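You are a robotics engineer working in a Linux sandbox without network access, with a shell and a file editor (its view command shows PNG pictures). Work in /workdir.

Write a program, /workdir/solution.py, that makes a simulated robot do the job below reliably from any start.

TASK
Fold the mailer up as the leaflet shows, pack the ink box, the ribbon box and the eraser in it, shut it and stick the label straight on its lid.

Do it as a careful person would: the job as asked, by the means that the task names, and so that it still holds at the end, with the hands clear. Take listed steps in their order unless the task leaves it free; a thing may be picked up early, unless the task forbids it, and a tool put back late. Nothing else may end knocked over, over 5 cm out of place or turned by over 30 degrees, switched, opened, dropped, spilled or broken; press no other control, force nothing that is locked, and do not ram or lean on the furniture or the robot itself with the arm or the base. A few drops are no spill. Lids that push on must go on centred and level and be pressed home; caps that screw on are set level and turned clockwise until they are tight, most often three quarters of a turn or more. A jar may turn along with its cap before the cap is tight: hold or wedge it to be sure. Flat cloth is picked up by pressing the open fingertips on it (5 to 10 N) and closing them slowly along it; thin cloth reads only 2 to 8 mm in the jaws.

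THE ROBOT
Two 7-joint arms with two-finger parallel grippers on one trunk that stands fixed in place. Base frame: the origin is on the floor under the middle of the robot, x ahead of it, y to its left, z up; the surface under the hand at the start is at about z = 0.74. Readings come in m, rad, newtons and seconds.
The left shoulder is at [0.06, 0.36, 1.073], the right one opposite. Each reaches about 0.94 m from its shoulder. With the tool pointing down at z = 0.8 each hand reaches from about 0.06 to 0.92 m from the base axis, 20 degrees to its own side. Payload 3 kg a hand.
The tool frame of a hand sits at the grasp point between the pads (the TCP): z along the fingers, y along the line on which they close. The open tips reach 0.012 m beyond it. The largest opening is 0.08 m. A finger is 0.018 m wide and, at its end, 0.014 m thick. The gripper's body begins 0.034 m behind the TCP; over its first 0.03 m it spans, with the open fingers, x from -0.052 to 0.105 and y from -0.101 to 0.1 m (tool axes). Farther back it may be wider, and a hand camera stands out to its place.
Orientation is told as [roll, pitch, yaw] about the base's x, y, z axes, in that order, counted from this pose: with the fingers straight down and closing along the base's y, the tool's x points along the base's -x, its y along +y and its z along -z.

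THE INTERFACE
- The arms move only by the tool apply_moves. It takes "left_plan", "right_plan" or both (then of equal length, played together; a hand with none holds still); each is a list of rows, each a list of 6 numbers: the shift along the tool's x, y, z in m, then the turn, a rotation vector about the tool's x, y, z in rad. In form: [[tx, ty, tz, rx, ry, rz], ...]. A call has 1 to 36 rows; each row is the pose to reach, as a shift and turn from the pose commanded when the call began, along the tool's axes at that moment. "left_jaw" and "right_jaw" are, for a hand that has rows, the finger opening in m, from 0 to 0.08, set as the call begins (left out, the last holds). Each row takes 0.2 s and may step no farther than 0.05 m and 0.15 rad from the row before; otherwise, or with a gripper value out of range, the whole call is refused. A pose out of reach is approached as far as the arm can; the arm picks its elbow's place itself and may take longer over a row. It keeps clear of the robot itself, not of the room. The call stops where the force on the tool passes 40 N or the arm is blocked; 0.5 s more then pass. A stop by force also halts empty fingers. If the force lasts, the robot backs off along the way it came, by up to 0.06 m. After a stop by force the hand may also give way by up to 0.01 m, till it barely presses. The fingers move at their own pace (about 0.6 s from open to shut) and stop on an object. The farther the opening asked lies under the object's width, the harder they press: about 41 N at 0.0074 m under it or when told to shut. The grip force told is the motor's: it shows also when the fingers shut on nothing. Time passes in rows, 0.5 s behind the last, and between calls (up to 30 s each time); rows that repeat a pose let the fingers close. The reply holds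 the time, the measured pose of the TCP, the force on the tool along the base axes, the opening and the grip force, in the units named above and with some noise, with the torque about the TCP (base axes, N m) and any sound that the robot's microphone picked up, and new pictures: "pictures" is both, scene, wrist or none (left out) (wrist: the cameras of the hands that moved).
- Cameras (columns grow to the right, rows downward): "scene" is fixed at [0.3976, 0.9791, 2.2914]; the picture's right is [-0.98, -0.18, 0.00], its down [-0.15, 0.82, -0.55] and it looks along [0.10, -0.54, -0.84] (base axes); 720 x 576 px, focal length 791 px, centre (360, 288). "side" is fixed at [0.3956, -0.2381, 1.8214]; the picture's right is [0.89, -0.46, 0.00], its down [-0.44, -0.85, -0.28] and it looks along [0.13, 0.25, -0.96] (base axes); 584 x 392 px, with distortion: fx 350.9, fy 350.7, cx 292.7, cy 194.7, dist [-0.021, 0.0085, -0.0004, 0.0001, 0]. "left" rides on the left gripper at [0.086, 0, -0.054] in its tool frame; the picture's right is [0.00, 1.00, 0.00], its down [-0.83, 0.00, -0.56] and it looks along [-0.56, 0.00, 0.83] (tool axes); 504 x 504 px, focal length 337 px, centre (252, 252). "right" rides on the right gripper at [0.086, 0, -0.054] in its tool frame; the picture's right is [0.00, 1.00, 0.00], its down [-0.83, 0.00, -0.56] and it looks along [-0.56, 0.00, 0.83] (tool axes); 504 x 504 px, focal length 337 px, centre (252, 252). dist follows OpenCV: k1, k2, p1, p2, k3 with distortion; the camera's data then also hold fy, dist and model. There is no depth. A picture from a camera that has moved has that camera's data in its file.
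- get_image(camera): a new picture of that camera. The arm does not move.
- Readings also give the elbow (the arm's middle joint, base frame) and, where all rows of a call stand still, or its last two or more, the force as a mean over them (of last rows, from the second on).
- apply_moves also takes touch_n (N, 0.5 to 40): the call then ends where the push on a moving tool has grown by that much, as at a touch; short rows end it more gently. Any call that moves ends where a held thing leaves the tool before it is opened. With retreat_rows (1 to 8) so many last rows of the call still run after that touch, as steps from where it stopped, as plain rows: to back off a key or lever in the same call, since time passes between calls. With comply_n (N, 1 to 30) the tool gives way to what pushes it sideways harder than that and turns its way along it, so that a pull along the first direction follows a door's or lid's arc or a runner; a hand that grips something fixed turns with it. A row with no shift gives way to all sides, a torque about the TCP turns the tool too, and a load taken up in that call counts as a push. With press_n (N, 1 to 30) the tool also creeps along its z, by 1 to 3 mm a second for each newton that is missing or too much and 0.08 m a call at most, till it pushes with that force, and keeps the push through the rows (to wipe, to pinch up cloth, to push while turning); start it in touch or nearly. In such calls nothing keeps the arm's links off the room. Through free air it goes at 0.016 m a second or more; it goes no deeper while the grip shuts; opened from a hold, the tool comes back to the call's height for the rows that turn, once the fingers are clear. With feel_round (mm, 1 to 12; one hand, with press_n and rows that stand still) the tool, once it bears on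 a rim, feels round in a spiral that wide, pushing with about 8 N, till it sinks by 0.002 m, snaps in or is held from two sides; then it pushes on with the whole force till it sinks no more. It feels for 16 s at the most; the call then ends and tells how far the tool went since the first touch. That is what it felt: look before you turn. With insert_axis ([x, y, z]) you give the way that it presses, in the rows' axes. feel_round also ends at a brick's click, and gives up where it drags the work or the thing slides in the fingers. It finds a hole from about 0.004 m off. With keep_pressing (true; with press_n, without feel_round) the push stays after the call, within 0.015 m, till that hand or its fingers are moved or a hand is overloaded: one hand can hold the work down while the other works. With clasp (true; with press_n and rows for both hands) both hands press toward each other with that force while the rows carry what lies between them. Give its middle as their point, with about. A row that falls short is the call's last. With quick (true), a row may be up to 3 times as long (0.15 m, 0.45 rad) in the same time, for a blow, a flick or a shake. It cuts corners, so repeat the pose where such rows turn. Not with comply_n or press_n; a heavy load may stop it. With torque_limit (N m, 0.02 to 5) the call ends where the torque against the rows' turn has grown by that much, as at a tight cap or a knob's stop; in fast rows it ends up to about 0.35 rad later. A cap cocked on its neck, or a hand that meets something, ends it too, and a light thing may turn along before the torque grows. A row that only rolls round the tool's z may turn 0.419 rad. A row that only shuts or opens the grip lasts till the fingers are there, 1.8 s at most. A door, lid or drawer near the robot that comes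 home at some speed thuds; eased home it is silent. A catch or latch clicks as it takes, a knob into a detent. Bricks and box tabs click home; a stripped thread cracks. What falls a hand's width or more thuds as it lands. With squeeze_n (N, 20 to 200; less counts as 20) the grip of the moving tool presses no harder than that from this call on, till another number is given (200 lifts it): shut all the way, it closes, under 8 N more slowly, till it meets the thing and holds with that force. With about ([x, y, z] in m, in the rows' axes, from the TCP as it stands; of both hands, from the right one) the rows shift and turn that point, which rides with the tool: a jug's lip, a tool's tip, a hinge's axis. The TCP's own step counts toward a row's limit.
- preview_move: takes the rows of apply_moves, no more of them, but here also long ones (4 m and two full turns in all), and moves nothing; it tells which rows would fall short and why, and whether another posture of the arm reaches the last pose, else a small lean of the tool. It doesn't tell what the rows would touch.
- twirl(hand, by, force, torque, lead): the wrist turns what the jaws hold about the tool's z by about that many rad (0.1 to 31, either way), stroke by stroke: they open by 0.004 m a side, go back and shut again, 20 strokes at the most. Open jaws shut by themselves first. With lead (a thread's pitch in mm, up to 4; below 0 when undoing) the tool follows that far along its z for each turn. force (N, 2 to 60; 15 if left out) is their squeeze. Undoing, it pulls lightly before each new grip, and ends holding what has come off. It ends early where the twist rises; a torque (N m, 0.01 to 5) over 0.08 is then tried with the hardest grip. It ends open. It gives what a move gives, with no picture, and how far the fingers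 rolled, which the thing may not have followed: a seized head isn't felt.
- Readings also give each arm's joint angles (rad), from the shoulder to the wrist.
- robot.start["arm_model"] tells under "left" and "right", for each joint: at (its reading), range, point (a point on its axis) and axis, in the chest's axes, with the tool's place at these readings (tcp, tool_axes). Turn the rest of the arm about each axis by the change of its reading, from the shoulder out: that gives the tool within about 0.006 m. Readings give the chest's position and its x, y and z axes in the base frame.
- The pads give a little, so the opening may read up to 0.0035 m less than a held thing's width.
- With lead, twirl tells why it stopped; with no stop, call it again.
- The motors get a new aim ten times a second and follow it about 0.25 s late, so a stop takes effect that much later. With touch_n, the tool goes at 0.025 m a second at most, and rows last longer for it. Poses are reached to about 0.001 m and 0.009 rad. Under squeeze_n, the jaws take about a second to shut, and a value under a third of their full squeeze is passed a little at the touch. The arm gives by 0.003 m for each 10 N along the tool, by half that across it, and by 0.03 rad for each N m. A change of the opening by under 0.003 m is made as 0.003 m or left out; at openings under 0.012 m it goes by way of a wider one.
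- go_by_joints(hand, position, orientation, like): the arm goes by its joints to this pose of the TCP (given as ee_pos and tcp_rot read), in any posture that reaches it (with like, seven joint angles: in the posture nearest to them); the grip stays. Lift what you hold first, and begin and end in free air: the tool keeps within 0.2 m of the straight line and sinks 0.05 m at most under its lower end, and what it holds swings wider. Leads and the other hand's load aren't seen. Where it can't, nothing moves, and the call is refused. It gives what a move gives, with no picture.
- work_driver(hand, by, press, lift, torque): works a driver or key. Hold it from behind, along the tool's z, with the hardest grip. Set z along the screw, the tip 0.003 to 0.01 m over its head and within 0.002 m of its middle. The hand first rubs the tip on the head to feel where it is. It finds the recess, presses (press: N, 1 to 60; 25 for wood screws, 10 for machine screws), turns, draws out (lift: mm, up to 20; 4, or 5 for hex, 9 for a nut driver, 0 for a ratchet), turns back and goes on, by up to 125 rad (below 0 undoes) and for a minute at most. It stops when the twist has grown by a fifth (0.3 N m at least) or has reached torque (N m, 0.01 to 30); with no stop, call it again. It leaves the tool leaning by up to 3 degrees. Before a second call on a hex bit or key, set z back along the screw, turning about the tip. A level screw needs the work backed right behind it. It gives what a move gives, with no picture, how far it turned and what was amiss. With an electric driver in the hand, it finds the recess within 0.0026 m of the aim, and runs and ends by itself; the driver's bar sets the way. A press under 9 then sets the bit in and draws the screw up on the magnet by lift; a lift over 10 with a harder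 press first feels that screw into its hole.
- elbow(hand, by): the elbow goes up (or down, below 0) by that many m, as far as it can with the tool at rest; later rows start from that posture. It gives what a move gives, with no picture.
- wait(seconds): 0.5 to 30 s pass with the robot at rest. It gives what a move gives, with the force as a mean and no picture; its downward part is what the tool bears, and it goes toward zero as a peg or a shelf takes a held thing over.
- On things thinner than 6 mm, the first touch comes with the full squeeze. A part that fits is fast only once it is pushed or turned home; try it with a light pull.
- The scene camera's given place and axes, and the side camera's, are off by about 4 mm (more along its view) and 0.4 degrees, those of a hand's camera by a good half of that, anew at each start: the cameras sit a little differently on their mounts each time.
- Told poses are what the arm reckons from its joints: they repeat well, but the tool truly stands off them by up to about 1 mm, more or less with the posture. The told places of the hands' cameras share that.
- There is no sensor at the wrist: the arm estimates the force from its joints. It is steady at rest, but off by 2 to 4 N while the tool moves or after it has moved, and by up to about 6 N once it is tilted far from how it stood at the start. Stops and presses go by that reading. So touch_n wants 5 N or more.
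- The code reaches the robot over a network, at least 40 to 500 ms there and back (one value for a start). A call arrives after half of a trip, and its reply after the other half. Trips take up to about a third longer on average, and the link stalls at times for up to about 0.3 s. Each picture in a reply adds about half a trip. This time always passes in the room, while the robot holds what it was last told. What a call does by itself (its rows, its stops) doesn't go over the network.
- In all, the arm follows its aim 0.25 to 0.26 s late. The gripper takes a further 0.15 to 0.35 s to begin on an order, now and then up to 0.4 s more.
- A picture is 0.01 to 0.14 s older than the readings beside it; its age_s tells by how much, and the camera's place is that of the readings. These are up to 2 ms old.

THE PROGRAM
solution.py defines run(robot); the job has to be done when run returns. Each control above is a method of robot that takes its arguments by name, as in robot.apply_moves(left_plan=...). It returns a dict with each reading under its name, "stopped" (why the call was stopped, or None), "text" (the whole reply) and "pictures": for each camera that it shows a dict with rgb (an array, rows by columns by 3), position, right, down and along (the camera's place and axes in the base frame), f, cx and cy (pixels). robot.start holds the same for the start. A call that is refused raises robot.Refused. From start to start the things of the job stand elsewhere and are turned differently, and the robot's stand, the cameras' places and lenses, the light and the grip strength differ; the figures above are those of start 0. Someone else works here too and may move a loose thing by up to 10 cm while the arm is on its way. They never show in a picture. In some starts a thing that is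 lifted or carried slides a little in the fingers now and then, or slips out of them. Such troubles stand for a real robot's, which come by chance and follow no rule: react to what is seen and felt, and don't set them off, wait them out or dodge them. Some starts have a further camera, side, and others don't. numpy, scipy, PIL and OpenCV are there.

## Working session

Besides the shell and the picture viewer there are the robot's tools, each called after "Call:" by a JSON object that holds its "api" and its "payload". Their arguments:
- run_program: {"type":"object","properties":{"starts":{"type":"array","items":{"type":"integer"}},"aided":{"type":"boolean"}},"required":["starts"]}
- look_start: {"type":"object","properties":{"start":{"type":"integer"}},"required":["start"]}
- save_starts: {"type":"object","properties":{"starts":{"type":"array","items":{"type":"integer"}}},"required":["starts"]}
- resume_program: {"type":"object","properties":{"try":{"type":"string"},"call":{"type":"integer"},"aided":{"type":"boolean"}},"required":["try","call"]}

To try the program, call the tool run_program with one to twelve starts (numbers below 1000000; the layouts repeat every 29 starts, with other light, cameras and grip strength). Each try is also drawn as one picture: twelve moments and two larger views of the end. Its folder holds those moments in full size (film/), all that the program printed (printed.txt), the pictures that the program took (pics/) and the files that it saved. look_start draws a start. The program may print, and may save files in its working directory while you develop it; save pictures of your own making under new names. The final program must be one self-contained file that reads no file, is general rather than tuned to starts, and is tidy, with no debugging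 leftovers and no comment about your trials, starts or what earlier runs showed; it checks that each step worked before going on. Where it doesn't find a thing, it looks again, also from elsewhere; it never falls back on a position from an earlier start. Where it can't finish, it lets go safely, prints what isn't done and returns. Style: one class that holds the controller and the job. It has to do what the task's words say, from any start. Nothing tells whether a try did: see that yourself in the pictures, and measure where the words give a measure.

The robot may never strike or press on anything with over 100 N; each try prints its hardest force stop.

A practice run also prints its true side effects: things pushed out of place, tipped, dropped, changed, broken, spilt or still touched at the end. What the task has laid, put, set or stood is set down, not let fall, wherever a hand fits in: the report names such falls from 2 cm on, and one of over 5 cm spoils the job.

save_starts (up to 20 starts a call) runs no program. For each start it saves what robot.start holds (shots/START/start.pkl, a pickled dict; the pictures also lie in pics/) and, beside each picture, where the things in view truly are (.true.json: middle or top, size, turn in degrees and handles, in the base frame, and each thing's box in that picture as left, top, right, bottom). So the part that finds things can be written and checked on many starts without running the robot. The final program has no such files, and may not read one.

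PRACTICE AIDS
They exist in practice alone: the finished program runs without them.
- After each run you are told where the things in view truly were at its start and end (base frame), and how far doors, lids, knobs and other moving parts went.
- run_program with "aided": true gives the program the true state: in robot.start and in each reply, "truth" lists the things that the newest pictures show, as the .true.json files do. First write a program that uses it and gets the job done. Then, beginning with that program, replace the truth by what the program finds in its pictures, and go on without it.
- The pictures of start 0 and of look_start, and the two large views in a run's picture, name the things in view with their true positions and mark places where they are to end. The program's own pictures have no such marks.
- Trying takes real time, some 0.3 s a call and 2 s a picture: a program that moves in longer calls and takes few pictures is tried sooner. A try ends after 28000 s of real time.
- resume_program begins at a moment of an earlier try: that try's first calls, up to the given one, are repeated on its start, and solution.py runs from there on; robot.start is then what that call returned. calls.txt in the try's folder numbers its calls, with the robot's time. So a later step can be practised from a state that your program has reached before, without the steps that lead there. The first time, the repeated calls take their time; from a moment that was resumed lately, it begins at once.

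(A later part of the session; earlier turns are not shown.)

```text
truly, at the start (base frame, m): mailer middle [0.45, -0.005, 0.741], turned -80.0 degrees; ink box middle [0.532, 0.395, 0.749], turned -47.0 degrees; mailer inside top [0.454, -0.004, 0.743], turned -80.0 degrees; ribbon box middle [0.711, 0.155, 0.748], turned -104.0 degrees; eraser middle [0.529, -0.412, 0.748], turned 136.0 degrees; label middle [0.637, -0.274, 0.799], turned -115.0 degrees; mailer left back ear middle [0.509, 0.119, 0.741], turned to 0.0 degrees (shut 90.0, open 0.0); mailer left lid wing middle [0.59, 0.123, 0.741], turned to 0.0 degrees (shut 90.0, open 0.0); mailer left wall top middle [0.425, 0.147, 0.741], turned to -0.0 degrees (shut 90.0, open 0.0); mailer left inner wall middle [0.42, 0.177, 0.741], turned to -0.0 degrees (shut 90.0, open 0.0); mailer left outer wall middle [0.43, 0.116, 0.741], turned to -0.0 degrees (shut 90.0, open 0.0); mailer back wall middle [0.529, 0.008, 0.741], turned to -0.0 degrees (shut 90.0, open 0.0); mailer lid middle [0.607, 0.021, 0.741], turned to -0.0 degrees (shut 90.0, open 0.0); label feeder middle [0.671, -0.29, 0.775], turned -115.0 degrees; mailer left front ear middle [0.354, 0.093, 0.741], turned to -0.0 degrees (shut 90.0, open 0.0); mailer tuck flap middle [0.68, 0.034, 0.741], turned to -0.0 degrees (shut 90.0, open 0.0)
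truly, at the end (base frame, m): mailer middle [0.493, 0.063, 0.741], turned -87.0 degrees; ink box middle [0.485, 0.106, 0.752], turned 2.0 degrees; mailer inside top [0.497, 0.064, 0.743], turned -87.0 degrees; ribbon box middle [0.503, 0.02, 0.751], turned 9.0 degrees; eraser middle [0.487, 0.06, 0.751], turned 180.0 degrees; label middle [0.495, 0.043, 0.798], turned -88.0 degrees; label feeder middle [0.671, -0.29, 0.775], turned -115.0 degrees; mailer left wall top middle [0.489, 0.154, 0.799], turned to 87.2 degrees (shut 90.0, open 0.0); mailer left outer wall middle [0.488, 0.157, 0.77], turned to 89.5 degrees (shut 90.0, open 0.0); mailer left inner wall middle [0.489, 0.15, 0.771], turned to 92.1 degrees (shut 90.0, open 0.0); mailer left back ear middle [0.517, 0.155, 0.768], turned to 89.4 degrees (shut 90.0, open 0.0); mailer left front ear middle [0.459, 0.152, 0.769], turned to 89.4 degrees (shut 90.0, open 0.0); mailer left lid wing middle [0.49, 0.141, 0.776], turned to 103.2 degrees (shut 90.0, open 0.0); mailer right wall top middle [0.497, -0.027, 0.799], turned to 87.9 degrees (shut 90.0, open 0.0); mailer right outer wall middle [0.497, -0.03, 0.77], turned to 89.5 degrees (shut 90.0, open 0.0)
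truly, parts that move: mailer left back ear turns from 90 (shut) to 0 (open) degrees: 0 at the start, 0 to 146 on the way, 89.4 at the end; mailer left lid wing turns from 90 (shut) to 0 (open) degrees: 0 at the start, -0.3 to 172 on the way, 103.2 at the end; mailer left wall top turns from 90 (shut) to 0 (open) degrees: -0 at the start, -1.6 to 89.6 on the way, 87.2 at the end; mailer left inner wall turns from 90 (shut) to 0 (open) degrees: -0 at the start, -0 to 154.5 on the way, 92.1 at the end; mailer left outer wall turns from 90 (shut) to 0 (open) degrees: -0 at the start, -0.1 to 90.5 on the way, 89.5 at the end; mailer back wall turns from 90 (shut) to 0 (open) degrees: -0 at the start, -0 to 91.3 on the way, 91.2 at the end; mailer lid turns from 90 (shut) to 0 (open) degrees: -0 at the start, -58.4 to 91.5 on the way, 91.5 at the end; mailer left front ear turns from 90 (shut) to 0 (open) degrees: -0 at the start, -34.1 to 146.9 on the way, 89.4 at the end
done

start 32: the program ran to its end; ended at 302 s after 155 calls; force stops 0; side effects: none; picture: runs/115_start32/film.png
truly, at the start (base frame, m): mailer middle [0.555, 0.04, 0.741], turned -76.0 degrees; ink box middle [0.466, 0.297, 0.749], turned -122.0 degrees; mailer inside top [0.558, 0.041, 0.743], turned -76.0 degrees; ribbon box middle [0.593, 0.362, 0.748], turned 146.0 degrees; eraser middle [0.466, -0.362, 0.748], turned -115.0 degrees; label middle [0.744, -0.151, 0.799], turned -110.0 degrees; mailer left inner wall middle [0.511, 0.219, 0.741], turned to -0.0 degrees (shut 90.0, open 0.0); mailer left wall top middle [0.518, 0.189, 0.741], turned to -0.0 degrees (shut 90.0, open 0.0); mailer left outer wall middle [0.526, 0.158, 0.741], turned to -0.0 degrees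 (shut 90.0, open 0.0); mailer left front ear middle [0.452, 0.13, 0.741], turned to -0.0 degrees (shut 90.0, open 0.0); mailer left back ear middle [0.604, 0.168, 0.741], turned to 0.0 degrees (shut 90.0, open 0.0); mailer right inner wall middle [0.598, -0.14, 0.741], turned to -0.0 degrees (shut 90.0, open 0.0); mailer front wall middle [0.477, 0.021, 0.741], turned to 0.0 degrees (shut 90.0, open 0.0); mailer left lid wing middle [0.685, 0.177, 0.741], turned to 0.0 degrees (shut 90.0, open 0.0); mailer right wall top middle [0.591, -0.11, 0.741], turned to -0.0 degrees (shut 90.0, open 0.0); mailer back wall middle [0.632, 0.059, 0.741], turned to -0.0 degrees (shut 90.0, open 0.0)
truly, at the end (base frame, m): mailer middle [0.538, 0.15, 0.742], turned -89.0 degrees; ink box middle [0.46, 0.491, 0.749], turned -122.0 degrees; mailer inside top [0.542, 0.15, 0.743], turned -89.0 degrees; ribbon box middle [0.661, 0.429, 0.748], turned 146.0 degrees; eraser middle [0.466, -0.362, 0.748], turned -115.0 degrees; label middle [0.744, -0.151, 0.799], turned -110.0 degrees; mailer right front ear middle [0.476, 0.037, 0.766], turned to 0.0 degrees (shut 90.0, open 0.0); mailer left front ear middle [0.474, 0.262, 0.766], turned to 0.0 degrees (shut 90.0, open 0.0); mailer right wall top middle [0.54, -0.004, 0.742], turned to -0.0 degrees (shut 90.0, open 0.0); mailer left wall top middle [0.537, 0.304, 0.742], turned to 0.1 degrees (shut 90.0, open 0.0); mailer right outer wall middle [0.54, 0.028, 0.742], turned to 0.0 degrees (shut 90.0, open 0.0); mailer left outer wall middle [0.537, 0.272, 0.742], turned to 0.1 degrees (shut 90.0, open 0.0); mailer right back ear middle [0.618, 0.038, 0.742], turned to 0.0 degrees (shut 90.0, open 0.0); mailer left back ear middle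 [0.616, 0.263, 0.742], turned to 0.1 degrees (shut 90.0, open 0.0); mailer right inner wall middle [0.54, -0.035, 0.742], turned to -0.0 degrees (shut 90.0, open 0.0); mailer left inner wall middle [0.537, 0.335, 0.742], turned to -0.0 degrees (shut 90.0, open 0.0)
truly, parts that move: mailer left inner wall turns from 90 (shut) to 0 (open) degrees: -0 at the start, -0 to -0 on the way, -0 at the end; mailer left wall top turns from 90 (shut) to 0 (open) degrees: -0 at the start, -0 to 0.1 on the way, 0.1 at the end; mailer left outer wall turns from 90 (shut) to 0 (open) degrees: -0 at the start, -0 to 0.1 on the way, 0.1 at the end; mailer left front ear turns from 90 (shut) to 0 (open) degrees: -0 at the start, -0 to -0 on the way, 0 at the end; mailer left back ear turns from 90 (shut) to 0 (open) degrees: 0 at the start, 0 to 0.1 on the way, 0.1 at the end; mailer right inner wall turns from 90 (shut) to 0 (open) degrees: -0 at the start, -0 to -0 on the way, -0 at the end; mailer front wall turns from 90 (shut) to 0 (open) degrees: 0 at the start, 0 to 126.3 on the way, 64 at the end; mailer left lid wing turns from 90 (shut) to 0 (open) degrees: 0 at the start, 0 to 0 on the way, 0 at the end
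trouble: a pose is out of reach
trouble: a pose is out of reach
trouble: a pose is out of reach
trouble: a pose is out of reach
trouble: the step did not work
not done: raise walls, turn ears in, roll sides, pack items, shut lid, stick label

start 35: the program ran to its end; ended at 375 s after 203 calls; force stops 0; side effects: none; picture: runs/115_start35/film.png
truly, at the start (base frame, m): mailer middle [0.475, -0.048, 0.741], turned -80.0 degrees; ink box middle [0.675, 0.277, 0.749], turned 176.0 degrees; mailer inside top [0.479, -0.047, 0.743], turned -80.0 degrees; ribbon box middle [0.636, 0.174, 0.748], turned -150.0 degrees; eraser middle [0.39, -0.411, 0.748], turned -149.0 degrees; label middle [0.484, -0.345, 0.799], turned -122.0 degrees; label feeder middle [0.515, -0.365, 0.775], turned -122.0 degrees; mailer right inner wall middle [0.509, -0.229, 0.741], turned to -0.0 degrees (shut 90.0, open 0.0); mailer right wall top middle [0.503, -0.199, 0.741], turned to -0.0 degrees (shut 90.0, open 0.0); mailer left inner wall middle [0.442, 0.134, 0.741], turned to -0.0 degrees (shut 90.0, open 0.0); mailer left back ear middle [0.532, 0.077, 0.741], turned to 0.0 degrees (shut 90.0, open 0.0); mailer left wall top middle [0.447, 0.104, 0.741], turned to -0.0 degrees (shut 90.0, open 0.0); mailer left outer wall middle [0.453, 0.072, 0.741], turned to -0.0 degrees (shut 90.0, open 0.0); mailer right outer wall middle [0.497, -0.168, 0.741], turned to -0.0 degrees (shut 90.0, open 0.0); mailer right back ear middle [0.573, -0.144, 0.741], turned to 0.0 degrees (shut 90.0, open 0.0); mailer left lid wing middle [0.613, 0.082, 0.741], turned to 0.0 degrees (shut 90.0, open 0.0)
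truly, at the end (base frame, m): mailer middle [0.477, 0.175, 0.742], turned -89.0 degrees; ink box middle [0.691, 0.41, 0.749], turned 176.0 degrees; mailer inside top [0.481, 0.175, 0.743], turned -89.0 degrees; ribbon box middle [0.509, 0.52, 0.748], turned -150.0 degrees; eraser middle [0.39, -0.411, 0.748], turned -149.0 degrees; label middle [0.484, -0.345, 0.799], turned -122.0 degrees; mailer left front ear middle [0.413, 0.287, 0.766], turned to 0.0 degrees (shut 90.0, open 0.0); mailer right front ear middle [0.415, 0.062, 0.766], turned to 0.0 degrees (shut 90.0, open 0.0); mailer left wall top middle [0.475, 0.329, 0.742], turned to 0.1 degrees (shut 90.0, open 0.0); mailer right wall top middle [0.478, 0.021, 0.742], turned to 0.2 degrees (shut 90.0, open 0.0); mailer right outer wall middle [0.478, 0.053, 0.742], turned to 0.1 degrees (shut 90.0, open 0.0); mailer left outer wall middle [0.476, 0.297, 0.742], turned to 0.3 degrees (shut 90.0, open 0.0); mailer right back ear middle [0.556, 0.064, 0.742], turned to 0.0 degrees (shut 90.0, open 0.0); mailer left back ear middle [0.554, 0.288, 0.742], turned to 0.2 degrees (shut 90.0, open 0.0); mailer left inner wall middle [0.475, 0.36, 0.742], turned to 0.0 degrees (shut 90.0, open 0.0); mailer right inner wall middle [0.479, -0.01, 0.742], turned to -0.0 degrees (shut 90.0, open 0.0)
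truly, parts that move: mailer right inner wall turns from 90 (shut) to 0 (open) degrees: -0 at the start, -0 to -0 on the way, -0 at the end; mailer right wall top turns from 90 (shut) to 0 (open) degrees: -0 at the start, -0 to 0.2 on the way, 0.2 at the end; mailer left inner wall turns from 90 (shut) to 0 (open) degrees: -0 at the start, -0 to -0 on the way, 0 at the end; mailer left back ear turns from 90 (shut) to 0 (open) degrees: 0 at the start, 0 to 0.2 on the way, 0.2 at the end; mailer left wall top turns from 90 (shut) to 0 (open) degrees: -0 at the start, -0 to 0.1 on the way, 0.1 at the end; mailer left outer wall turns from 90 (shut) to 0 (open) degrees: -0 at the start, -0 to 0.3 on the way, 0.3 at the end; mailer right outer wall turns from 90 (shut) to 0 (open) degrees: -0 at the start, -0 to 0.1 on the way, 0.1 at the end; mailer right back ear turns from 90 (shut) to 0 (open) degrees: 0 at the start, 0 to 0 on the way, 0 at the end
trouble: a pose is out of reach
trouble: a pose is out of reach
trouble: a pose is out of reach
trouble: a pose is out of reach
trouble: the step did not work
not done: raise walls, turn ears in, roll sides, pack items, shut lid, stick label

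start 37: the program ran to its end; ended at 1436 s after 584 calls; force stops 1, the hardest at 40 N; side effects: none; picture: runs/115_start37/film.png
truly, at the start (base frame, m): mailer middle [0.499, -0.031, 0.741], turned 10.0 degrees; ink box middle [0.366, 0.261, 0.749], turned -153.0 degrees; mailer inside top [0.499, -0.027, 0.743], turned 10.0 degrees; ribbon box middle [0.604, 0.253, 0.748], turned 99.0 degrees; eraser middle [0.397, -0.195, 0.748], turned -88.0 degrees; label middle [0.631, -0.239, 0.799], turned -61.0 degrees; mailer tuck flap middle [0.459, 0.199, 0.741], turned to -0.0 degrees (shut 90.0, open 0.0); mailer lid middle [0.472, 0.125, 0.741], turned to -0.0 degrees (shut 90.0, open 0.0); mailer right lid wing middle [0.573, 0.143, 0.741], turned to 0.0 degrees (shut 90.0, open 0.0); mailer front wall middle [0.513, -0.109, 0.741], turned to 0.0 degrees (shut 90.0, open 0.0); mailer left front ear middle [0.402, -0.128, 0.741], turned to -0.0 degrees (shut 90.0, open 0.0); label feeder middle [0.664, -0.221, 0.775], turned -61.0 degrees; mailer left lid wing middle [0.371, 0.108, 0.741], turned to 0.0 degrees (shut 90.0, open 0.0); mailer back wall middle [0.486, 0.048, 0.741], turned to -0.0 degrees (shut 90.0, open 0.0); mailer left outer wall middle [0.379, -0.052, 0.741], turned to -0.0 degrees (shut 90.0, open 0.0); mailer right back ear middle [0.597, 0.066, 0.741], turned to 0.0 degrees (shut 90.0, open 0.0)
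truly, at the end (base frame, m): mailer middle [0.466, 0.105, 0.741], turned -85.0 degrees; ink box middle [0.467, 0.146, 0.752], turned -175.0 degrees; mailer inside top [0.47, 0.106, 0.743], turned -85.0 degrees; eraser middle [0.475, 0.102, 0.751], turned -175.0 degrees; label middle [0.469, 0.085, 0.798], turned -84.0 degrees; label feeder middle [0.664, -0.221, 0.775], turned -61.0 degrees; mailer left wall top middle [0.458, 0.195, 0.799], turned to 87.4 degrees (shut 90.0, open 0.0); mailer left outer wall middle [0.458, 0.199, 0.77], turned to 89.5 degrees (shut 90.0, open 0.0); mailer left back ear middle [0.486, 0.198, 0.768], turned to 89.4 degrees (shut 90.0, open 0.0); mailer left inner wall middle [0.458, 0.191, 0.771], turned to 91.8 degrees (shut 90.0, open 0.0); mailer left lid wing middle [0.46, 0.182, 0.776], turned to 103.2 degrees (shut 90.0, open 0.0); mailer left front ear middle [0.429, 0.193, 0.769], turned to 89.4 degrees (shut 90.0, open 0.0)
truly, parts that move: mailer tuck flap turns from 90 (shut) to 0 (open) degrees: -0 at the start, -2.5 to 112 on the way, 88 at the end; mailer lid turns from 90 (shut) to 0 (open) degrees: -0 at the start, -58.3 to 91.5 on the way, 91.5 at the end; mailer right lid wing turns from 90 (shut) to 0 (open) degrees: 0 at the start, -0.7 to 172 on the way, 93.7 at the end; mailer front wall turns from 90 (shut) to 0 (open) degrees: 0 at the start, 0 to 151.9 on the way, 89.3 at the end; mailer left front ear turns from 90 (shut) to 0 (open) degrees: -0 at the start, -38.2 to 147.6 on the way, 89.4 at the end; mailer left lid wing turns from 90 (shut) to 0 (open) degrees: 0 at the start, 0 to 172 on the way, 103.2 at the end; mailer back wall turns from 90 (shut) to 0 (open) degrees: -0 at the start, -0 to 91.3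 on the way, 91.2 at the end; mailer left outer wall turns from 90 (shut) to 0 (open) degrees: -0 at the start, -0.1 to 90.5 on the way, 89.5 at the end
done

start 39: the program ran to its end; ended at 1146 s after 567 calls; force stops 15, the hardest at 60 N; side effects: none; picture: runs/115_start39/film.png
truly, at the start (base frame, m): mailer middle [0.545, 0.076, 0.741], turned 171.0 degrees; ink box middle [0.402, 0.272, 0.749], turned -20.0 degrees; mailer inside top [0.544, 0.072, 0.743], turned 171.0 degrees; ribbon box middle [0.539, 0.277, 0.748], turned -94.0 degrees; eraser middle [0.421, -0.369, 0.748], turned 63.0 degrees; label middle [0.693, -0.199, 0.799], turned -120.0 degrees; label feeder middle [0.726, -0.218, 0.775], turned -120.0 degrees; mailer left lid wing middle [0.62, -0.098, 0.741], turned to 0.0 degrees (shut 90.0, open 0.0); mailer tuck flap middle [0.507, -0.154, 0.741], turned to -0.0 degrees (shut 90.0, open 0.0); mailer left back ear middle [0.643, -0.02, 0.741], turned to 0.0 degrees (shut 90.0, open 0.0); mailer lid middle [0.519, -0.081, 0.741], turned to -0.0 degrees (shut 90.0, open 0.0); mailer back wall middle [0.532, -0.003, 0.741], turned to -0.0 degrees (shut 90.0, open 0.0); mailer right front ear middle [0.447, 0.172, 0.741], turned to -0.0 degrees (shut 90.0, open 0.0); mailer front wall middle [0.558, 0.155, 0.741], turned to 0.0 degrees (shut 90.0, open 0.0); mailer left wall top middle [0.696, 0.051, 0.741], turned to -0.0 degrees (shut 90.0, open 0.0); mailer left outer wall middle [0.665, 0.056, 0.741], turned to -0.0 degrees (shut 90.0, open 0.0)
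truly, at the end (base frame, m): mailer middle [0.538, 0.049, 0.741], turned -33.0 degrees; ink box middle [0.512, 0.082, 0.752], turned 55.0 degrees; mailer inside top [0.54, 0.052, 0.743], turned -33.0 degrees; ribbon box middle [0.595, 0.024, 0.751], turned 60.0 degrees; eraser middle [0.545, 0.057, 0.751], turned 54.0 degrees; label middle [0.693, -0.199, 0.799], turned -120.0 degrees; mailer right lid wing middle [0.641, 0.028, 0.849], turned to 39.6 degrees (shut 90.0, open 0.0); mailer tuck flap middle [0.557, 0.078, 0.917], turned to 42.2 degrees (shut 90.0, open 0.0); mailer left lid wing middle [0.491, 0.118, 0.849], turned to 103.1 degrees (shut 90.0, open 0.0); mailer lid middle [0.567, 0.092, 0.848], turned to 1.5 degrees (shut 90.0, open 0.0); mailer right wall top middle [0.614, 0.0, 0.798], turned to 93.7 degrees (shut 90.0, open 0.0); mailer left wall top middle [0.463, 0.098, 0.799], turned to 86.4 degrees (shut 90.0, open 0.0); mailer left back ear middle [0.479, 0.123, 0.769], turned to 89.4 degrees (shut 90.0, open 0.0); mailer right back ear middle [0.63, 0.024, 0.769], turned to 89.4 degrees (shut 90.0, open 0.0); mailer right outer wall middle [0.617, -0.002, 0.77], turned to 89.5 degrees (shut 90.0, open 0.0); mailer right inner wall middle [0.611, 0.002, 0.77], turned to 85.6 degrees (shut 90.0, open 0.0)
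truly, parts that move: mailer left lid wing turns from 90 (shut) to 0 (open) degrees: 0 at the start, 0 to 172 on the way, 103.1 at the end; mailer tuck flap turns from 90 (shut) to 0 (open) degrees: -0 at the start, -2.5 to 103.6 on the way, 42.2 at the end; mailer left back ear turns from 90 (shut) to 0 (open) degrees: 0 at the start, -0.9 to 147.7 on the way, 89.4 at the end; mailer lid turns from 90 (shut) to 0 (open) degrees: -0 at the start, -57.9 to 36 on the way, 1.5 at the end; mailer back wall turns from 90 (shut) to 0 (open) degrees: -0 at the start, -0 to 90.8 on the way, 89.1 at the end; mailer right front ear turns from 90 (shut) to 0 (open) degrees: -0 at the start, -41.9 to 146.6 on the way, 89.4 at the end; mailer front wall turns from 90 (shut) to 0 (open) degrees: 0 at the start, 0 to 153 on the way, 90.4 at the end; mailer left wall top turns from 90 (shut) to 0 (open) degrees: -0 at the start, -1.6 to 89.4 on the way, 86.4 at the end
trouble: the eraser was not caught
trouble: the right wing was not caught
trouble: stopped in row 3 (right hand): the force on the tool passed its limit at 57 N (the readings are from after the stop); the commanded pose is now the measured one
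trouble: stopped in row 3 (right hand): the force on the tool passed its limit at 43 N (the readings are from after the stop); the commanded pose is now the measured one
trouble: stopped in row 2 (right hand): the force on the tool passed its limit at 42 N (the readings are from after the stop); the commanded pose is now the measured one
trouble: stopped in row 2 (right hand): the force on the tool passed its limit at 42 N (the readings are from after the stop); the commanded pose is now the measured one
trouble: stopped in row 2 (right hand): the force on the tool passed its limit at 60 N (the readings are from after the stop); the commanded pose is now the measured one
trouble: stopped in row 3 (right hand): the force on the tool passed its limit at 44 N (the readings are from after the stop); the commanded pose is now the measured one
trouble: stopped in row 2 (right hand): the force on the tool passed its limit at 51 N (the readings are from after the stop); the commanded pose is now the measured one
trouble: the step did not work
not done: shut lid, stick label

start 41: the program ran to its end; ended at 1315 s after 600 calls; force stops 1, the hardest at 41 N; side effects: none; picture: runs/115_start41/film.png
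truly, at the start (base frame, m): mailer middle [0.553, 0.06, 0.741], turned 76.0 degrees; ink box middle [0.443, 0.409, 0.749], turned 161.0 degrees; mailer inside top [0.549, 0.061, 0.743], turned 76.0 degrees; ribbon box middle [0.489, 0.311, 0.748], turned -142.0 degrees; eraser middle [0.404, -0.229, 0.748], turned -19.0 degrees; label middle [0.5, -0.293, 0.799], turned -63.0 degrees; mailer right back ear middle [0.504, 0.188, 0.741], turned to 0.0 degrees (shut 90.0, open 0.0); mailer right wall top middle [0.59, 0.209, 0.741], turned to -0.0 degrees (shut 90.0, open 0.0); mailer right inner wall middle [0.597, 0.239, 0.741], turned to -0.0 degrees (shut 90.0, open 0.0); mailer right lid wing middle [0.423, 0.198, 0.741], turned to 0.0 degrees (shut 90.0, open 0.0); mailer right outer wall middle [0.582, 0.178, 0.741], turned to -0.0 degrees (shut 90.0, open 0.0); mailer back wall middle [0.475, 0.079, 0.741], turned to -0.0 degrees (shut 90.0, open 0.0); mailer right front ear middle [0.656, 0.15, 0.741], turned to -0.0 degrees (shut 90.0, open 0.0); mailer lid middle [0.399, 0.098, 0.741], turned to -0.0 degrees (shut 90.0, open 0.0); label feeder middle [0.533, -0.276, 0.775], turned -63.0 degrees; mailer left front ear middle [0.602, -0.068, 0.741], turned to -0.0 degrees (shut 90.0, open 0.0)
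truly, at the end (base frame, m): mailer middle [0.49, 0.115, 0.741], turned -83.0 degrees; ink box middle [0.491, 0.156, 0.752], turned -172.0 degrees; mailer inside top [0.494, 0.116, 0.743], turned -83.0 degrees; ribbon box middle [0.494, 0.073, 0.751], turned -174.0 degrees; eraser middle [0.494, 0.112, 0.751], turned 7.0 degrees; label middle [0.494, 0.093, 0.798], turned -83.0 degrees; label feeder middle [0.533, -0.276, 0.775], turned -63.0 degrees; mailer left wall top middle [0.48, 0.205, 0.799], turned to 88.3 degrees (shut 90.0, open 0.0); mailer left outer wall middle [0.479, 0.208, 0.77], turned to 89.5 degrees (shut 90.0, open 0.0); mailer left back ear middle [0.508, 0.208, 0.768], turned to 89.4 degrees (shut 90.0, open 0.0); mailer left inner wall middle [0.48, 0.201, 0.771], turned to 91.0 degrees (shut 90.0, open 0.0); mailer left front ear middle [0.45, 0.201, 0.769], turned to 89.4 degrees (shut 90.0, open 0.0); mailer left lid wing middle [0.482, 0.192, 0.776], turned to 103.3 degrees (shut 90.0, open 0.0)
truly, parts that move: mailer right back ear turns from 90 (shut) to 0 (open) degrees: 0 at the start, -1.3 to 147.3 on the way, 89.4 at the end; mailer right wall top turns from 90 (shut) to 0 (open) degrees: -0 at the start, -0.5 to 89.7 on the way, 86.8 at the end; mailer right inner wall turns from 90 (shut) to 0 (open) degrees: -0 at the start, -0.1 to 154.4 on the way, 92.5 at the end; mailer right lid wing turns from 90 (shut) to 0 (open) degrees: 0 at the start, -0.3 to 172 on the way, 92.5 at the end; mailer right outer wall turns from 90 (shut) to 0 (open) degrees: -0 at the start, -0 to 90.5 on the way, 89.5 at the end; mailer back wall turns from 90 (shut) to 0 (open) degrees: -0 at the start, -0 to 91.2 on the way, 91.2 at the end;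 mailer right front ear turns from 90 (shut) to 0 (open) degrees: -0 at the start, -34.6 to 145 on the way, 89.4 at the end; mailer lid turns from 90 (shut) to 0 (open) degrees: -0 at the start, -57.6 to 91.5 on the way, 91.5 at the end
trouble: the side wall did not fold over the ears
done

start 44: the program ran to its end; ended at 1427 s after 608 calls; force stops 0; side effects: none; picture: runs/115_start44/film.png
truly, at the start (base frame, m): mailer middle [0.635, -0.078, 0.741], turned -13.0 degrees; ink box middle [0.465, 0.262, 0.749], turned 158.0 degrees; mailer inside top [0.636, -0.074, 0.743], turned -13.0 degrees; ribbon box middle [0.469, 0.087, 0.748], turned -119.0 degrees; eraser middle [0.552, -0.285, 0.748], turned 77.0 degrees; label middle [0.681, -0.296, 0.799], turned -111.0 degrees; mailer tuck flap middle [0.687, 0.149, 0.741], turned to -0.0 degrees (shut 90.0, open 0.0); mailer left front ear middle [0.507, -0.129, 0.741], turned to -0.0 degrees (shut 90.0, open 0.0); mailer front wall middle [0.617, -0.155, 0.741], turned to 0.0 degrees (shut 90.0, open 0.0); mailer left lid wing middle [0.57, 0.1, 0.741], turned to 0.0 degrees (shut 90.0, open 0.0); mailer lid middle [0.67, 0.077, 0.741], turned to -0.0 degrees (shut 90.0, open 0.0); label feeder middle [0.716, -0.309, 0.775], turned -111.0 degrees; mailer left outer wall middle [0.516, -0.05, 0.741], turned to -0.0 degrees (shut 90.0, open 0.0); mailer left wall top middle [0.485, -0.043, 0.741], turned to -0.0 degrees (shut 90.0, open 0.0); mailer right lid wing middle [0.77, 0.054, 0.741], turned to 0.0 degrees (shut 90.0, open 0.0); mailer right front ear middle [0.726, -0.18, 0.741], turned to -0.0 degrees (shut 90.0, open 0.0)
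truly, at the end (base frame, m): mailer middle [0.503, 0.035, 0.741], turned -86.0 degrees; ink box middle [0.498, 0.079, 0.752], turned -174.0 degrees; mailer inside top [0.507, 0.035, 0.743], turned -86.0 degrees; ribbon box middle [0.505, -0.008, 0.751], turned 3.0 degrees; eraser middle [0.51, 0.032, 0.751], turned 4.0 degrees; label middle [0.503, 0.015, 0.798], turned -86.0 degrees; label feeder middle [0.715, -0.309, 0.775], turned -111.0 degrees; mailer left wall top middle [0.497, 0.125, 0.799], turned to 90.3 degrees (shut 90.0, open 0.0); mailer left outer wall middle [0.497, 0.129, 0.77], turned to 89.5 degrees (shut 90.0, open 0.0); mailer left front ear middle [0.468, 0.123, 0.769], turned to 89.4 degrees (shut 90.0, open 0.0); mailer left inner wall middle [0.497, 0.121, 0.771], turned to 88.9 degrees (shut 90.0, open 0.0); mailer left back ear middle [0.525, 0.127, 0.768], turned to 89.4 degrees (shut 90.0, open 0.0); mailer left lid wing middle [0.499, 0.112, 0.776], turned to 103.2 degrees (shut 90.0, open 0.0); mailer right wall top middle [0.509, -0.055, 0.799], turned to 87.2 degrees (shut 90.0, open 0.0); mailer right outer wall middle [0.509, -0.058, 0.77], turned to 89.5 degrees (shut 90.0, open 0.0); mailer right front ear middle [0.479, -0.057, 0.769], turned to 89.4 degrees (shut 90.0, open 0.0)
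truly, parts that move: mailer tuck flap turns from 90 (shut) to 0 (open) degrees: -0 at the start, -2.6 to 112.5 on the way, 88 at the end; mailer left front ear turns from 90 (shut) to 0 (open) degrees: -0 at the start, -43.7 to 144.9 on the way, 89.4 at the end; mailer front wall turns from 90 (shut) to 0 (open) degrees: 0 at the start, 0 to 153.3 on the way, 89.3 at the end; mailer left lid wing turns from 90 (shut) to 0 (open) degrees: 0 at the start, 0 to 172 on the way, 103.2 at the end; mailer lid turns from 90 (shut) to 0 (open) degrees: -0 at the start, -57.5 to 91.5 on the way, 91.5 at the end; mailer left outer wall turns from 90 (shut) to 0 (open) degrees: -0 at the start, -0 to 90.3 on the way, 89.5 at the end; mailer left wall top turns from 90 (shut) to 0 (open) degrees: -0 at the start, -1.6 to 91.6 on the way, 90.3 at the end; mailer right lid wing turns from 90 (shut) to 0 (open) degrees: 0 at the start, 0 to 172 on the way, 93.5 at the end
done

start 46: the program ran to its end; ended at 1290 s after 584 calls; force stops 0; side effects: none; picture: runs/115_start46/film.png
truly, at the start (base frame, m): mailer middle [0.514, 0.064, 0.741], turned -177.0 degrees; ink box middle [0.388, 0.25, 0.749], turned 12.0 degrees; mailer inside top [0.514, 0.06, 0.743], turned -177.0 degrees; ribbon box middle [0.536, 0.371, 0.748], turned 109.0 degrees; eraser middle [0.383, -0.298, 0.748], turned 40.0 degrees; label middle [0.53, -0.31, 0.799], turned -90.0 degrees; mailer left front ear middle [0.622, 0.148, 0.741], turned to -0.0 degrees (shut 90.0, open 0.0); mailer front wall middle [0.51, 0.144, 0.741], turned to 0.0 degrees (shut 90.0, open 0.0); label feeder middle [0.567, -0.31, 0.775], turned -90.0 degrees; mailer left lid wing middle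 [0.625, -0.089, 0.741], turned to 0.0 degrees (shut 90.0, open 0.0); mailer tuck flap middle [0.527, -0.169, 0.741], turned to -0.0 degrees (shut 90.0, open 0.0); mailer left outer wall middle [0.636, 0.07, 0.741], turned to -0.0 degrees (shut 90.0, open 0.0); mailer right front ear middle [0.398, 0.136, 0.741], turned to -0.0 degrees (shut 90.0, open 0.0); mailer left wall top middle [0.668, 0.072, 0.741], turned to -0.0 degrees (shut 90.0, open 0.0); mailer lid middle [0.523, -0.094, 0.741], turned to -0.0 degrees (shut 90.0, open 0.0); mailer left inner wall middle [0.699, 0.074, 0.741], turned to -0.0 degrees (shut 90.0, open 0.0)
truly, at the end (base frame, m): mailer middle [0.488, 0.066, 0.741], turned -85.0 degrees; ink box middle [0.485, 0.111, 0.752], turned 5.0 degrees; mailer inside top [0.492, 0.066, 0.743], turned -85.0 degrees; ribbon box middle [0.49, 0.025, 0.751], turned -177.0 degrees; eraser middle [0.499, 0.066, 0.751], turned 5.0 degrees; label middle [0.489, 0.048, 0.798], turned -86.0 degrees; label feeder middle [0.567, -0.31, 0.775], turned -90.0 degrees; mailer left wall top middle [0.48, 0.156, 0.799], turned to 87.5 degrees (shut 90.0, open 0.0); mailer left outer wall middle [0.48, 0.159, 0.77], turned to 89.5 degrees (shut 90.0, open 0.0); mailer left back ear middle [0.508, 0.158, 0.768], turned to 89.4 degrees (shut 90.0, open 0.0); mailer left inner wall middle [0.48, 0.152, 0.771], turned to 91.8 degrees (shut 90.0, open 0.0); mailer left front ear middle [0.451, 0.153, 0.769], turned to 89.4 degrees (shut 90.0, open 0.0); mailer left lid wing middle [0.482, 0.143, 0.776], turned to 103.2 degrees (shut 90.0, open 0.0); mailer right wall top middle [0.497, -0.024, 0.799], turned to 86.9 degrees (shut 90.0, open 0.0)
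truly, parts that move: mailer left front ear turns from 90 (shut) to 0 (open) degrees: -0 at the start, -32.9 to 146.7 on the way, 89.4 at the end; mailer front wall turns from 90 (shut) to 0 (open) degrees: 0 at the start, 0 to 150.5 on the way, 89.3 at the end; mailer left lid wing turns from 90 (shut) to 0 (open) degrees: 0 at the start, 0 to 172 on the way, 103.2 at the end; mailer tuck flap turns from 90 (shut) to 0 (open) degrees: -0 at the start, -2.4 to 112.7 on the way, 88 at the end; mailer left outer wall turns from 90 (shut) to 0 (open) degrees: -0 at the start, -0 to 90.4 on the way, 89.5 at the end; mailer right front ear turns from 90 (shut) to 0 (open) degrees: -0 at the start, -32.9 to 152.5 on the way, 89.4 at the end; mailer left wall top turns from 90 (shut) to 0 (open) degrees: -0 at the start, -1.6 to 89.8 on the way, 87.5 at the end; mailer lid turns from 90 (shut) to 0 (open) degrees: -0 at the start, -57.3 to 91.5 on the way, 91.5 at the end
done

start 72: the program ran to its end; ended at 388 s after 188 calls; force stops 0; side effects: none; picture: runs/115_start72/film.png
truly, at the start (base frame, m): mailer middle [0.488, 0.113, 0.741], turned 155.0 degrees; ink box middle [0.525, 0.386, 0.749], turned -8.0 degrees; mailer inside top [0.486, 0.109, 0.743], turned 155.0 degrees; ribbon box middle [0.374, 0.342, 0.748], turned 57.0 degrees; eraser middle [0.431, -0.217, 0.748], turned 18.0 degrees; label middle [0.549, -0.191, 0.799], turned -124.0 degrees; mailer right front ear middle [0.419, 0.232, 0.741], turned to -0.0 degrees (shut 90.0, open 0.0); mailer front wall middle [0.521, 0.185, 0.741], turned to 0.0 degrees (shut 90.0, open 0.0); label feeder middle [0.58, -0.212, 0.775], turned -124.0 degrees; mailer right outer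 wall middle [0.377, 0.165, 0.741], turned to -0.0 degrees (shut 90.0, open 0.0); mailer right wall top middle [0.348, 0.178, 0.741], turned to -0.0 degrees (shut 90.0, open 0.0); mailer right inner wall middle [0.32, 0.191, 0.741], turned to -0.0 degrees (shut 90.0, open 0.0); mailer left front ear middle [0.623, 0.137, 0.741], turned to -0.0 degrees (shut 90.0, open 0.0); leaflet middle [0.853, -0.007, 0.873], turned -92.0 degrees; mailer right back ear middle [0.353, 0.09, 0.741], turned to 0.0 degrees (shut 90.0, open 0.0); mailer left lid wing middle [0.513, -0.074, 0.741], turned to 0.0 degrees (shut 90.0, open 0.0)
truly, at the end (base frame, m): mailer middle [0.446, 0.135, 0.742], turned -89.0 degrees; ink box middle [0.58, 0.41, 0.749], turned -8.0 degrees; mailer inside top [0.45, 0.135, 0.743], turned -89.0 degrees; ribbon box middle [0.41, 0.479, 0.748], turned 57.0 degrees; eraser middle [0.431, -0.217, 0.748], turned 18.0 degrees; label middle [0.549, -0.191, 0.799], turned -124.0 degrees; mailer right front ear middle [0.384, 0.022, 0.765], turned to 0.0 degrees (shut 90.0, open 0.0); mailer left front ear middle [0.38, 0.247, 0.765], turned to 0.3 degrees (shut 90.0, open 0.0); mailer right wall top middle [0.448, -0.019, 0.742], turned to 0.1 degrees (shut 90.0, open 0.0); mailer left wall top middle [0.444, 0.289, 0.742], turned to 0.1 degrees (shut 90.0, open 0.0); mailer right outer wall middle [0.448, 0.013, 0.742], turned to 0.0 degrees (shut 90.0, open 0.0); mailer left outer wall middle [0.444, 0.257, 0.742], turned to 0.1 degrees (shut 90.0, open 0.0); mailer right back ear middle [0.526, 0.024, 0.742], turned to 0.0 degrees (shut 90.0, open 0.0); mailer left back ear middle [0.523, 0.249, 0.742], turned to 0.1 degrees (shut 90.0, open 0.0);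 mailer left inner wall middle [0.443, 0.32, 0.742], turned to -0.0 degrees (shut 90.0, open 0.0); mailer right inner wall middle [0.449, -0.049, 0.742], turned to 0.0 degrees (shut 90.0, open 0.0)
truly, parts that move: mailer right front ear turns from 90 (shut) to 0 (open) degrees: -0 at the start, -0 to 0.1 on the way, 0 at the end; mailer front wall turns from 90 (shut) to 0 (open) degrees: 0 at the start, 0 to 121.5 on the way, 62.1 at the end; mailer right outer wall turns from 90 (shut) to 0 (open) degrees: -0 at the start, -0 to -0 on the way, 0 at the end; mailer right wall top turns from 90 (shut) to 0 (open) degrees: -0 at the start, -0 to 0.1 on the way, 0.1 at the end; mailer right inner wall turns from 90 (shut) to 0 (open) degrees: -0 at the start, -0 to -0 on the way, 0 at the end; mailer left front ear turns from 90 (shut) to 0 (open) degrees: -0 at the start, -0 to 0.5 on the way, 0.3 at the end; mailer right back ear turns from 90 (shut) to 0 (open) degrees: 0 at the start, 0 to 0.1 on the way, 0 at the end; mailer left lid wing turns from 90 (shut) to 0 (open) degrees: 0 at the start, 0 to 0.1 on the way, 0.1 at the end
trouble: a pose is out of reach
trouble: a pose is out of reach
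trouble: a pose is out of reach
trouble: a pose is out of reach
trouble: the step did not work
not done: raise walls, turn ears in, roll sides, pack items, shut lid, stick label
```

```bash
cd /workdir; for s in 55 32 35 72; do echo "== $s"; grep -n "out of reach" runs/115_start$s/log.txt | head -3 | cut -c1-400; done; cat dev/lg.sh; wc -l src/*
```

```text
== 55
164:[163] 310s raise_back.bite R(25.7,262.8,7.5) F(-1,-1,-0) o0.0 q0.1,-0.1,1.2 M(0,-0,1 y0 t0) front=64 | right hand out of reach, approached as far as the arm can: row 4 (row 4: the arm is stretched; short by 0.005 m and 0.0 rad)
185:[184] 356s raise_back.bite R(25.8,264.0,7.5) F(-0,-0,-2) o0.0 q0.0,-0.0,1.2 M(0,-0,1 y0 t0) front=64 | right hand out of reach, approached as far as the arm can: row 4 (row 4: the arm is stretched; short by 0.004 m and 0.0 rad)
208:[207] 404s fold_back.raise_back R(26.5,271.6,51.7) F(-1,-1,-1) o0.0 q0.0,0.0,1.3 M(-1,-0,1 y0 t0) front=63 | right hand out of reach, approached as far as the arm can: row 4 (row 4: the arm is stretched; short by 0.004 m and 0.0 rad)
== 32
122:[121] 224s travel.glide R(139.0,235.1,131.7) F(-1,-1,-0) o0.0 q-0.1,0.1,1.4 M(-1,-1,2 y0 t0)  | right hand out of reach, approached as far as the arm can: row 12 (row 12: the arm is stretched; short by 0.004 m and 0.017 rad)
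124:[123] 231s travel.glide R(175.7,213.3,339.9) F(-1,-3,-0) o0.0 q0.2,-0.2,1.7 M(-1,-1,2 y0 t0) front=64 | right hand out of reach, approached as far as the arm can: row 11 (row 11: the arm is stretched; short by 0.008 m and 0.0 rad)
130:[129] 242s travel.glide R(137.4,234.4,132.6) F(-1,-2,-1) o0.0 q-0.1,0.1,1.4 M(-1,-1,2 y0 t0)  | right hand out of reach, approached as far as the arm can: row 12 (row 12: the arm is stretched; short by 0.006 m and 0.035 rad)
== 35
160:[159] 293s fold_back.raise_back R(81.8,246.9,112.1) F(0,-2,1) o0.0 q0.1,-0.1,1.4 M(-0,0,2 y0 t0)  | right hand out of reach, approached as far as the arm can: row 2 (row 2: the arm is stretched; short by 0.028 m and 0.0 rad)
163:[162] 298s travel.glide R(82.6,245.1,182.0) F(-1,-1,0) o79.9 q0.1,-0.1,1.5 M(-0,0,2 y0 t0)  | right hand out of reach, approached as far as the arm can: row 1 (row 1: the arm is stretched; short by 0.008 m and 0.0 rad)
171:[170] 314s fold_back.raise_back R(82.2,247.0,113.3) F(1,-2,0) o0.0 q0.0,-0.0,1.4 M(0,-0,2 y0 t0)  | right hand out of reach, approached as far as the arm can: row 2 (row 2: the arm is stretched; short by 0.028 m and 0.0 rad)
== 72
152:[151] 315s fold_back.raise_back R(32.0,269.8,65.5) F(-1,1,0) o0.0 q0.1,-0.1,1.3 M(1,0,2 y0 t0)  | right hand out of reach, approached as far as the arm can: row 4 (row 4: the arm is stretched; short by 0.01 m and 0.0 rad)
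161:[160] 334s fold_back.raise_back R(31.2,269.9,66.2) F(0,-0,-1) o0.0 q0.0,-0.0,1.3 M(0,0,2 y0 t0)  | right hand out of reach, approached as far as the arm can: row 4 (row 4: the arm is stretched; short by 0.01 m and 0.0 rad)
173:[172] 357s fold_back.raise_back R(31.6,269.4,66.0) F(1,1,-1) o0.0 q-0.0,0.0,1.3 M(1,0,2 y0 t0)  | right hand out of reach, approached as far as the arm can: row 4 (row 4: the arm is stretched; short by 0.01 m and 0.0 rad)
#!/bin/bash
# usage: lg.sh run_glob from to
f=$(ls -d /workdir/runs/$1* | head -1)/log.txt
awk -F'[][]' -v a=${2:-0} -v b=${3:-9999} '$2>=a && $2<=b' $f | sed -E 's/ q[-0-9.,]+//g; s/dev\.//; s/^\[([0-9]+)\] [0-9]+s/\1/; s/ y-?0 t0\)/)/; s/ [LR][bf]e=7[4-8]//g; s/the arm would meet the other arm/arm/; s/stopped in //; s/the force on the tool passed its limit//' | cut -c1-${4:-160}
  162 src/a_head.py
  171 src/b_motion.py
  209 src/c_vision.py
  330 src/d_table.py
  375 src/e_fold.py
  200 src/f_finish.py
  157 src/f_label.py
   85 src/g_job.py
 1689 total
```

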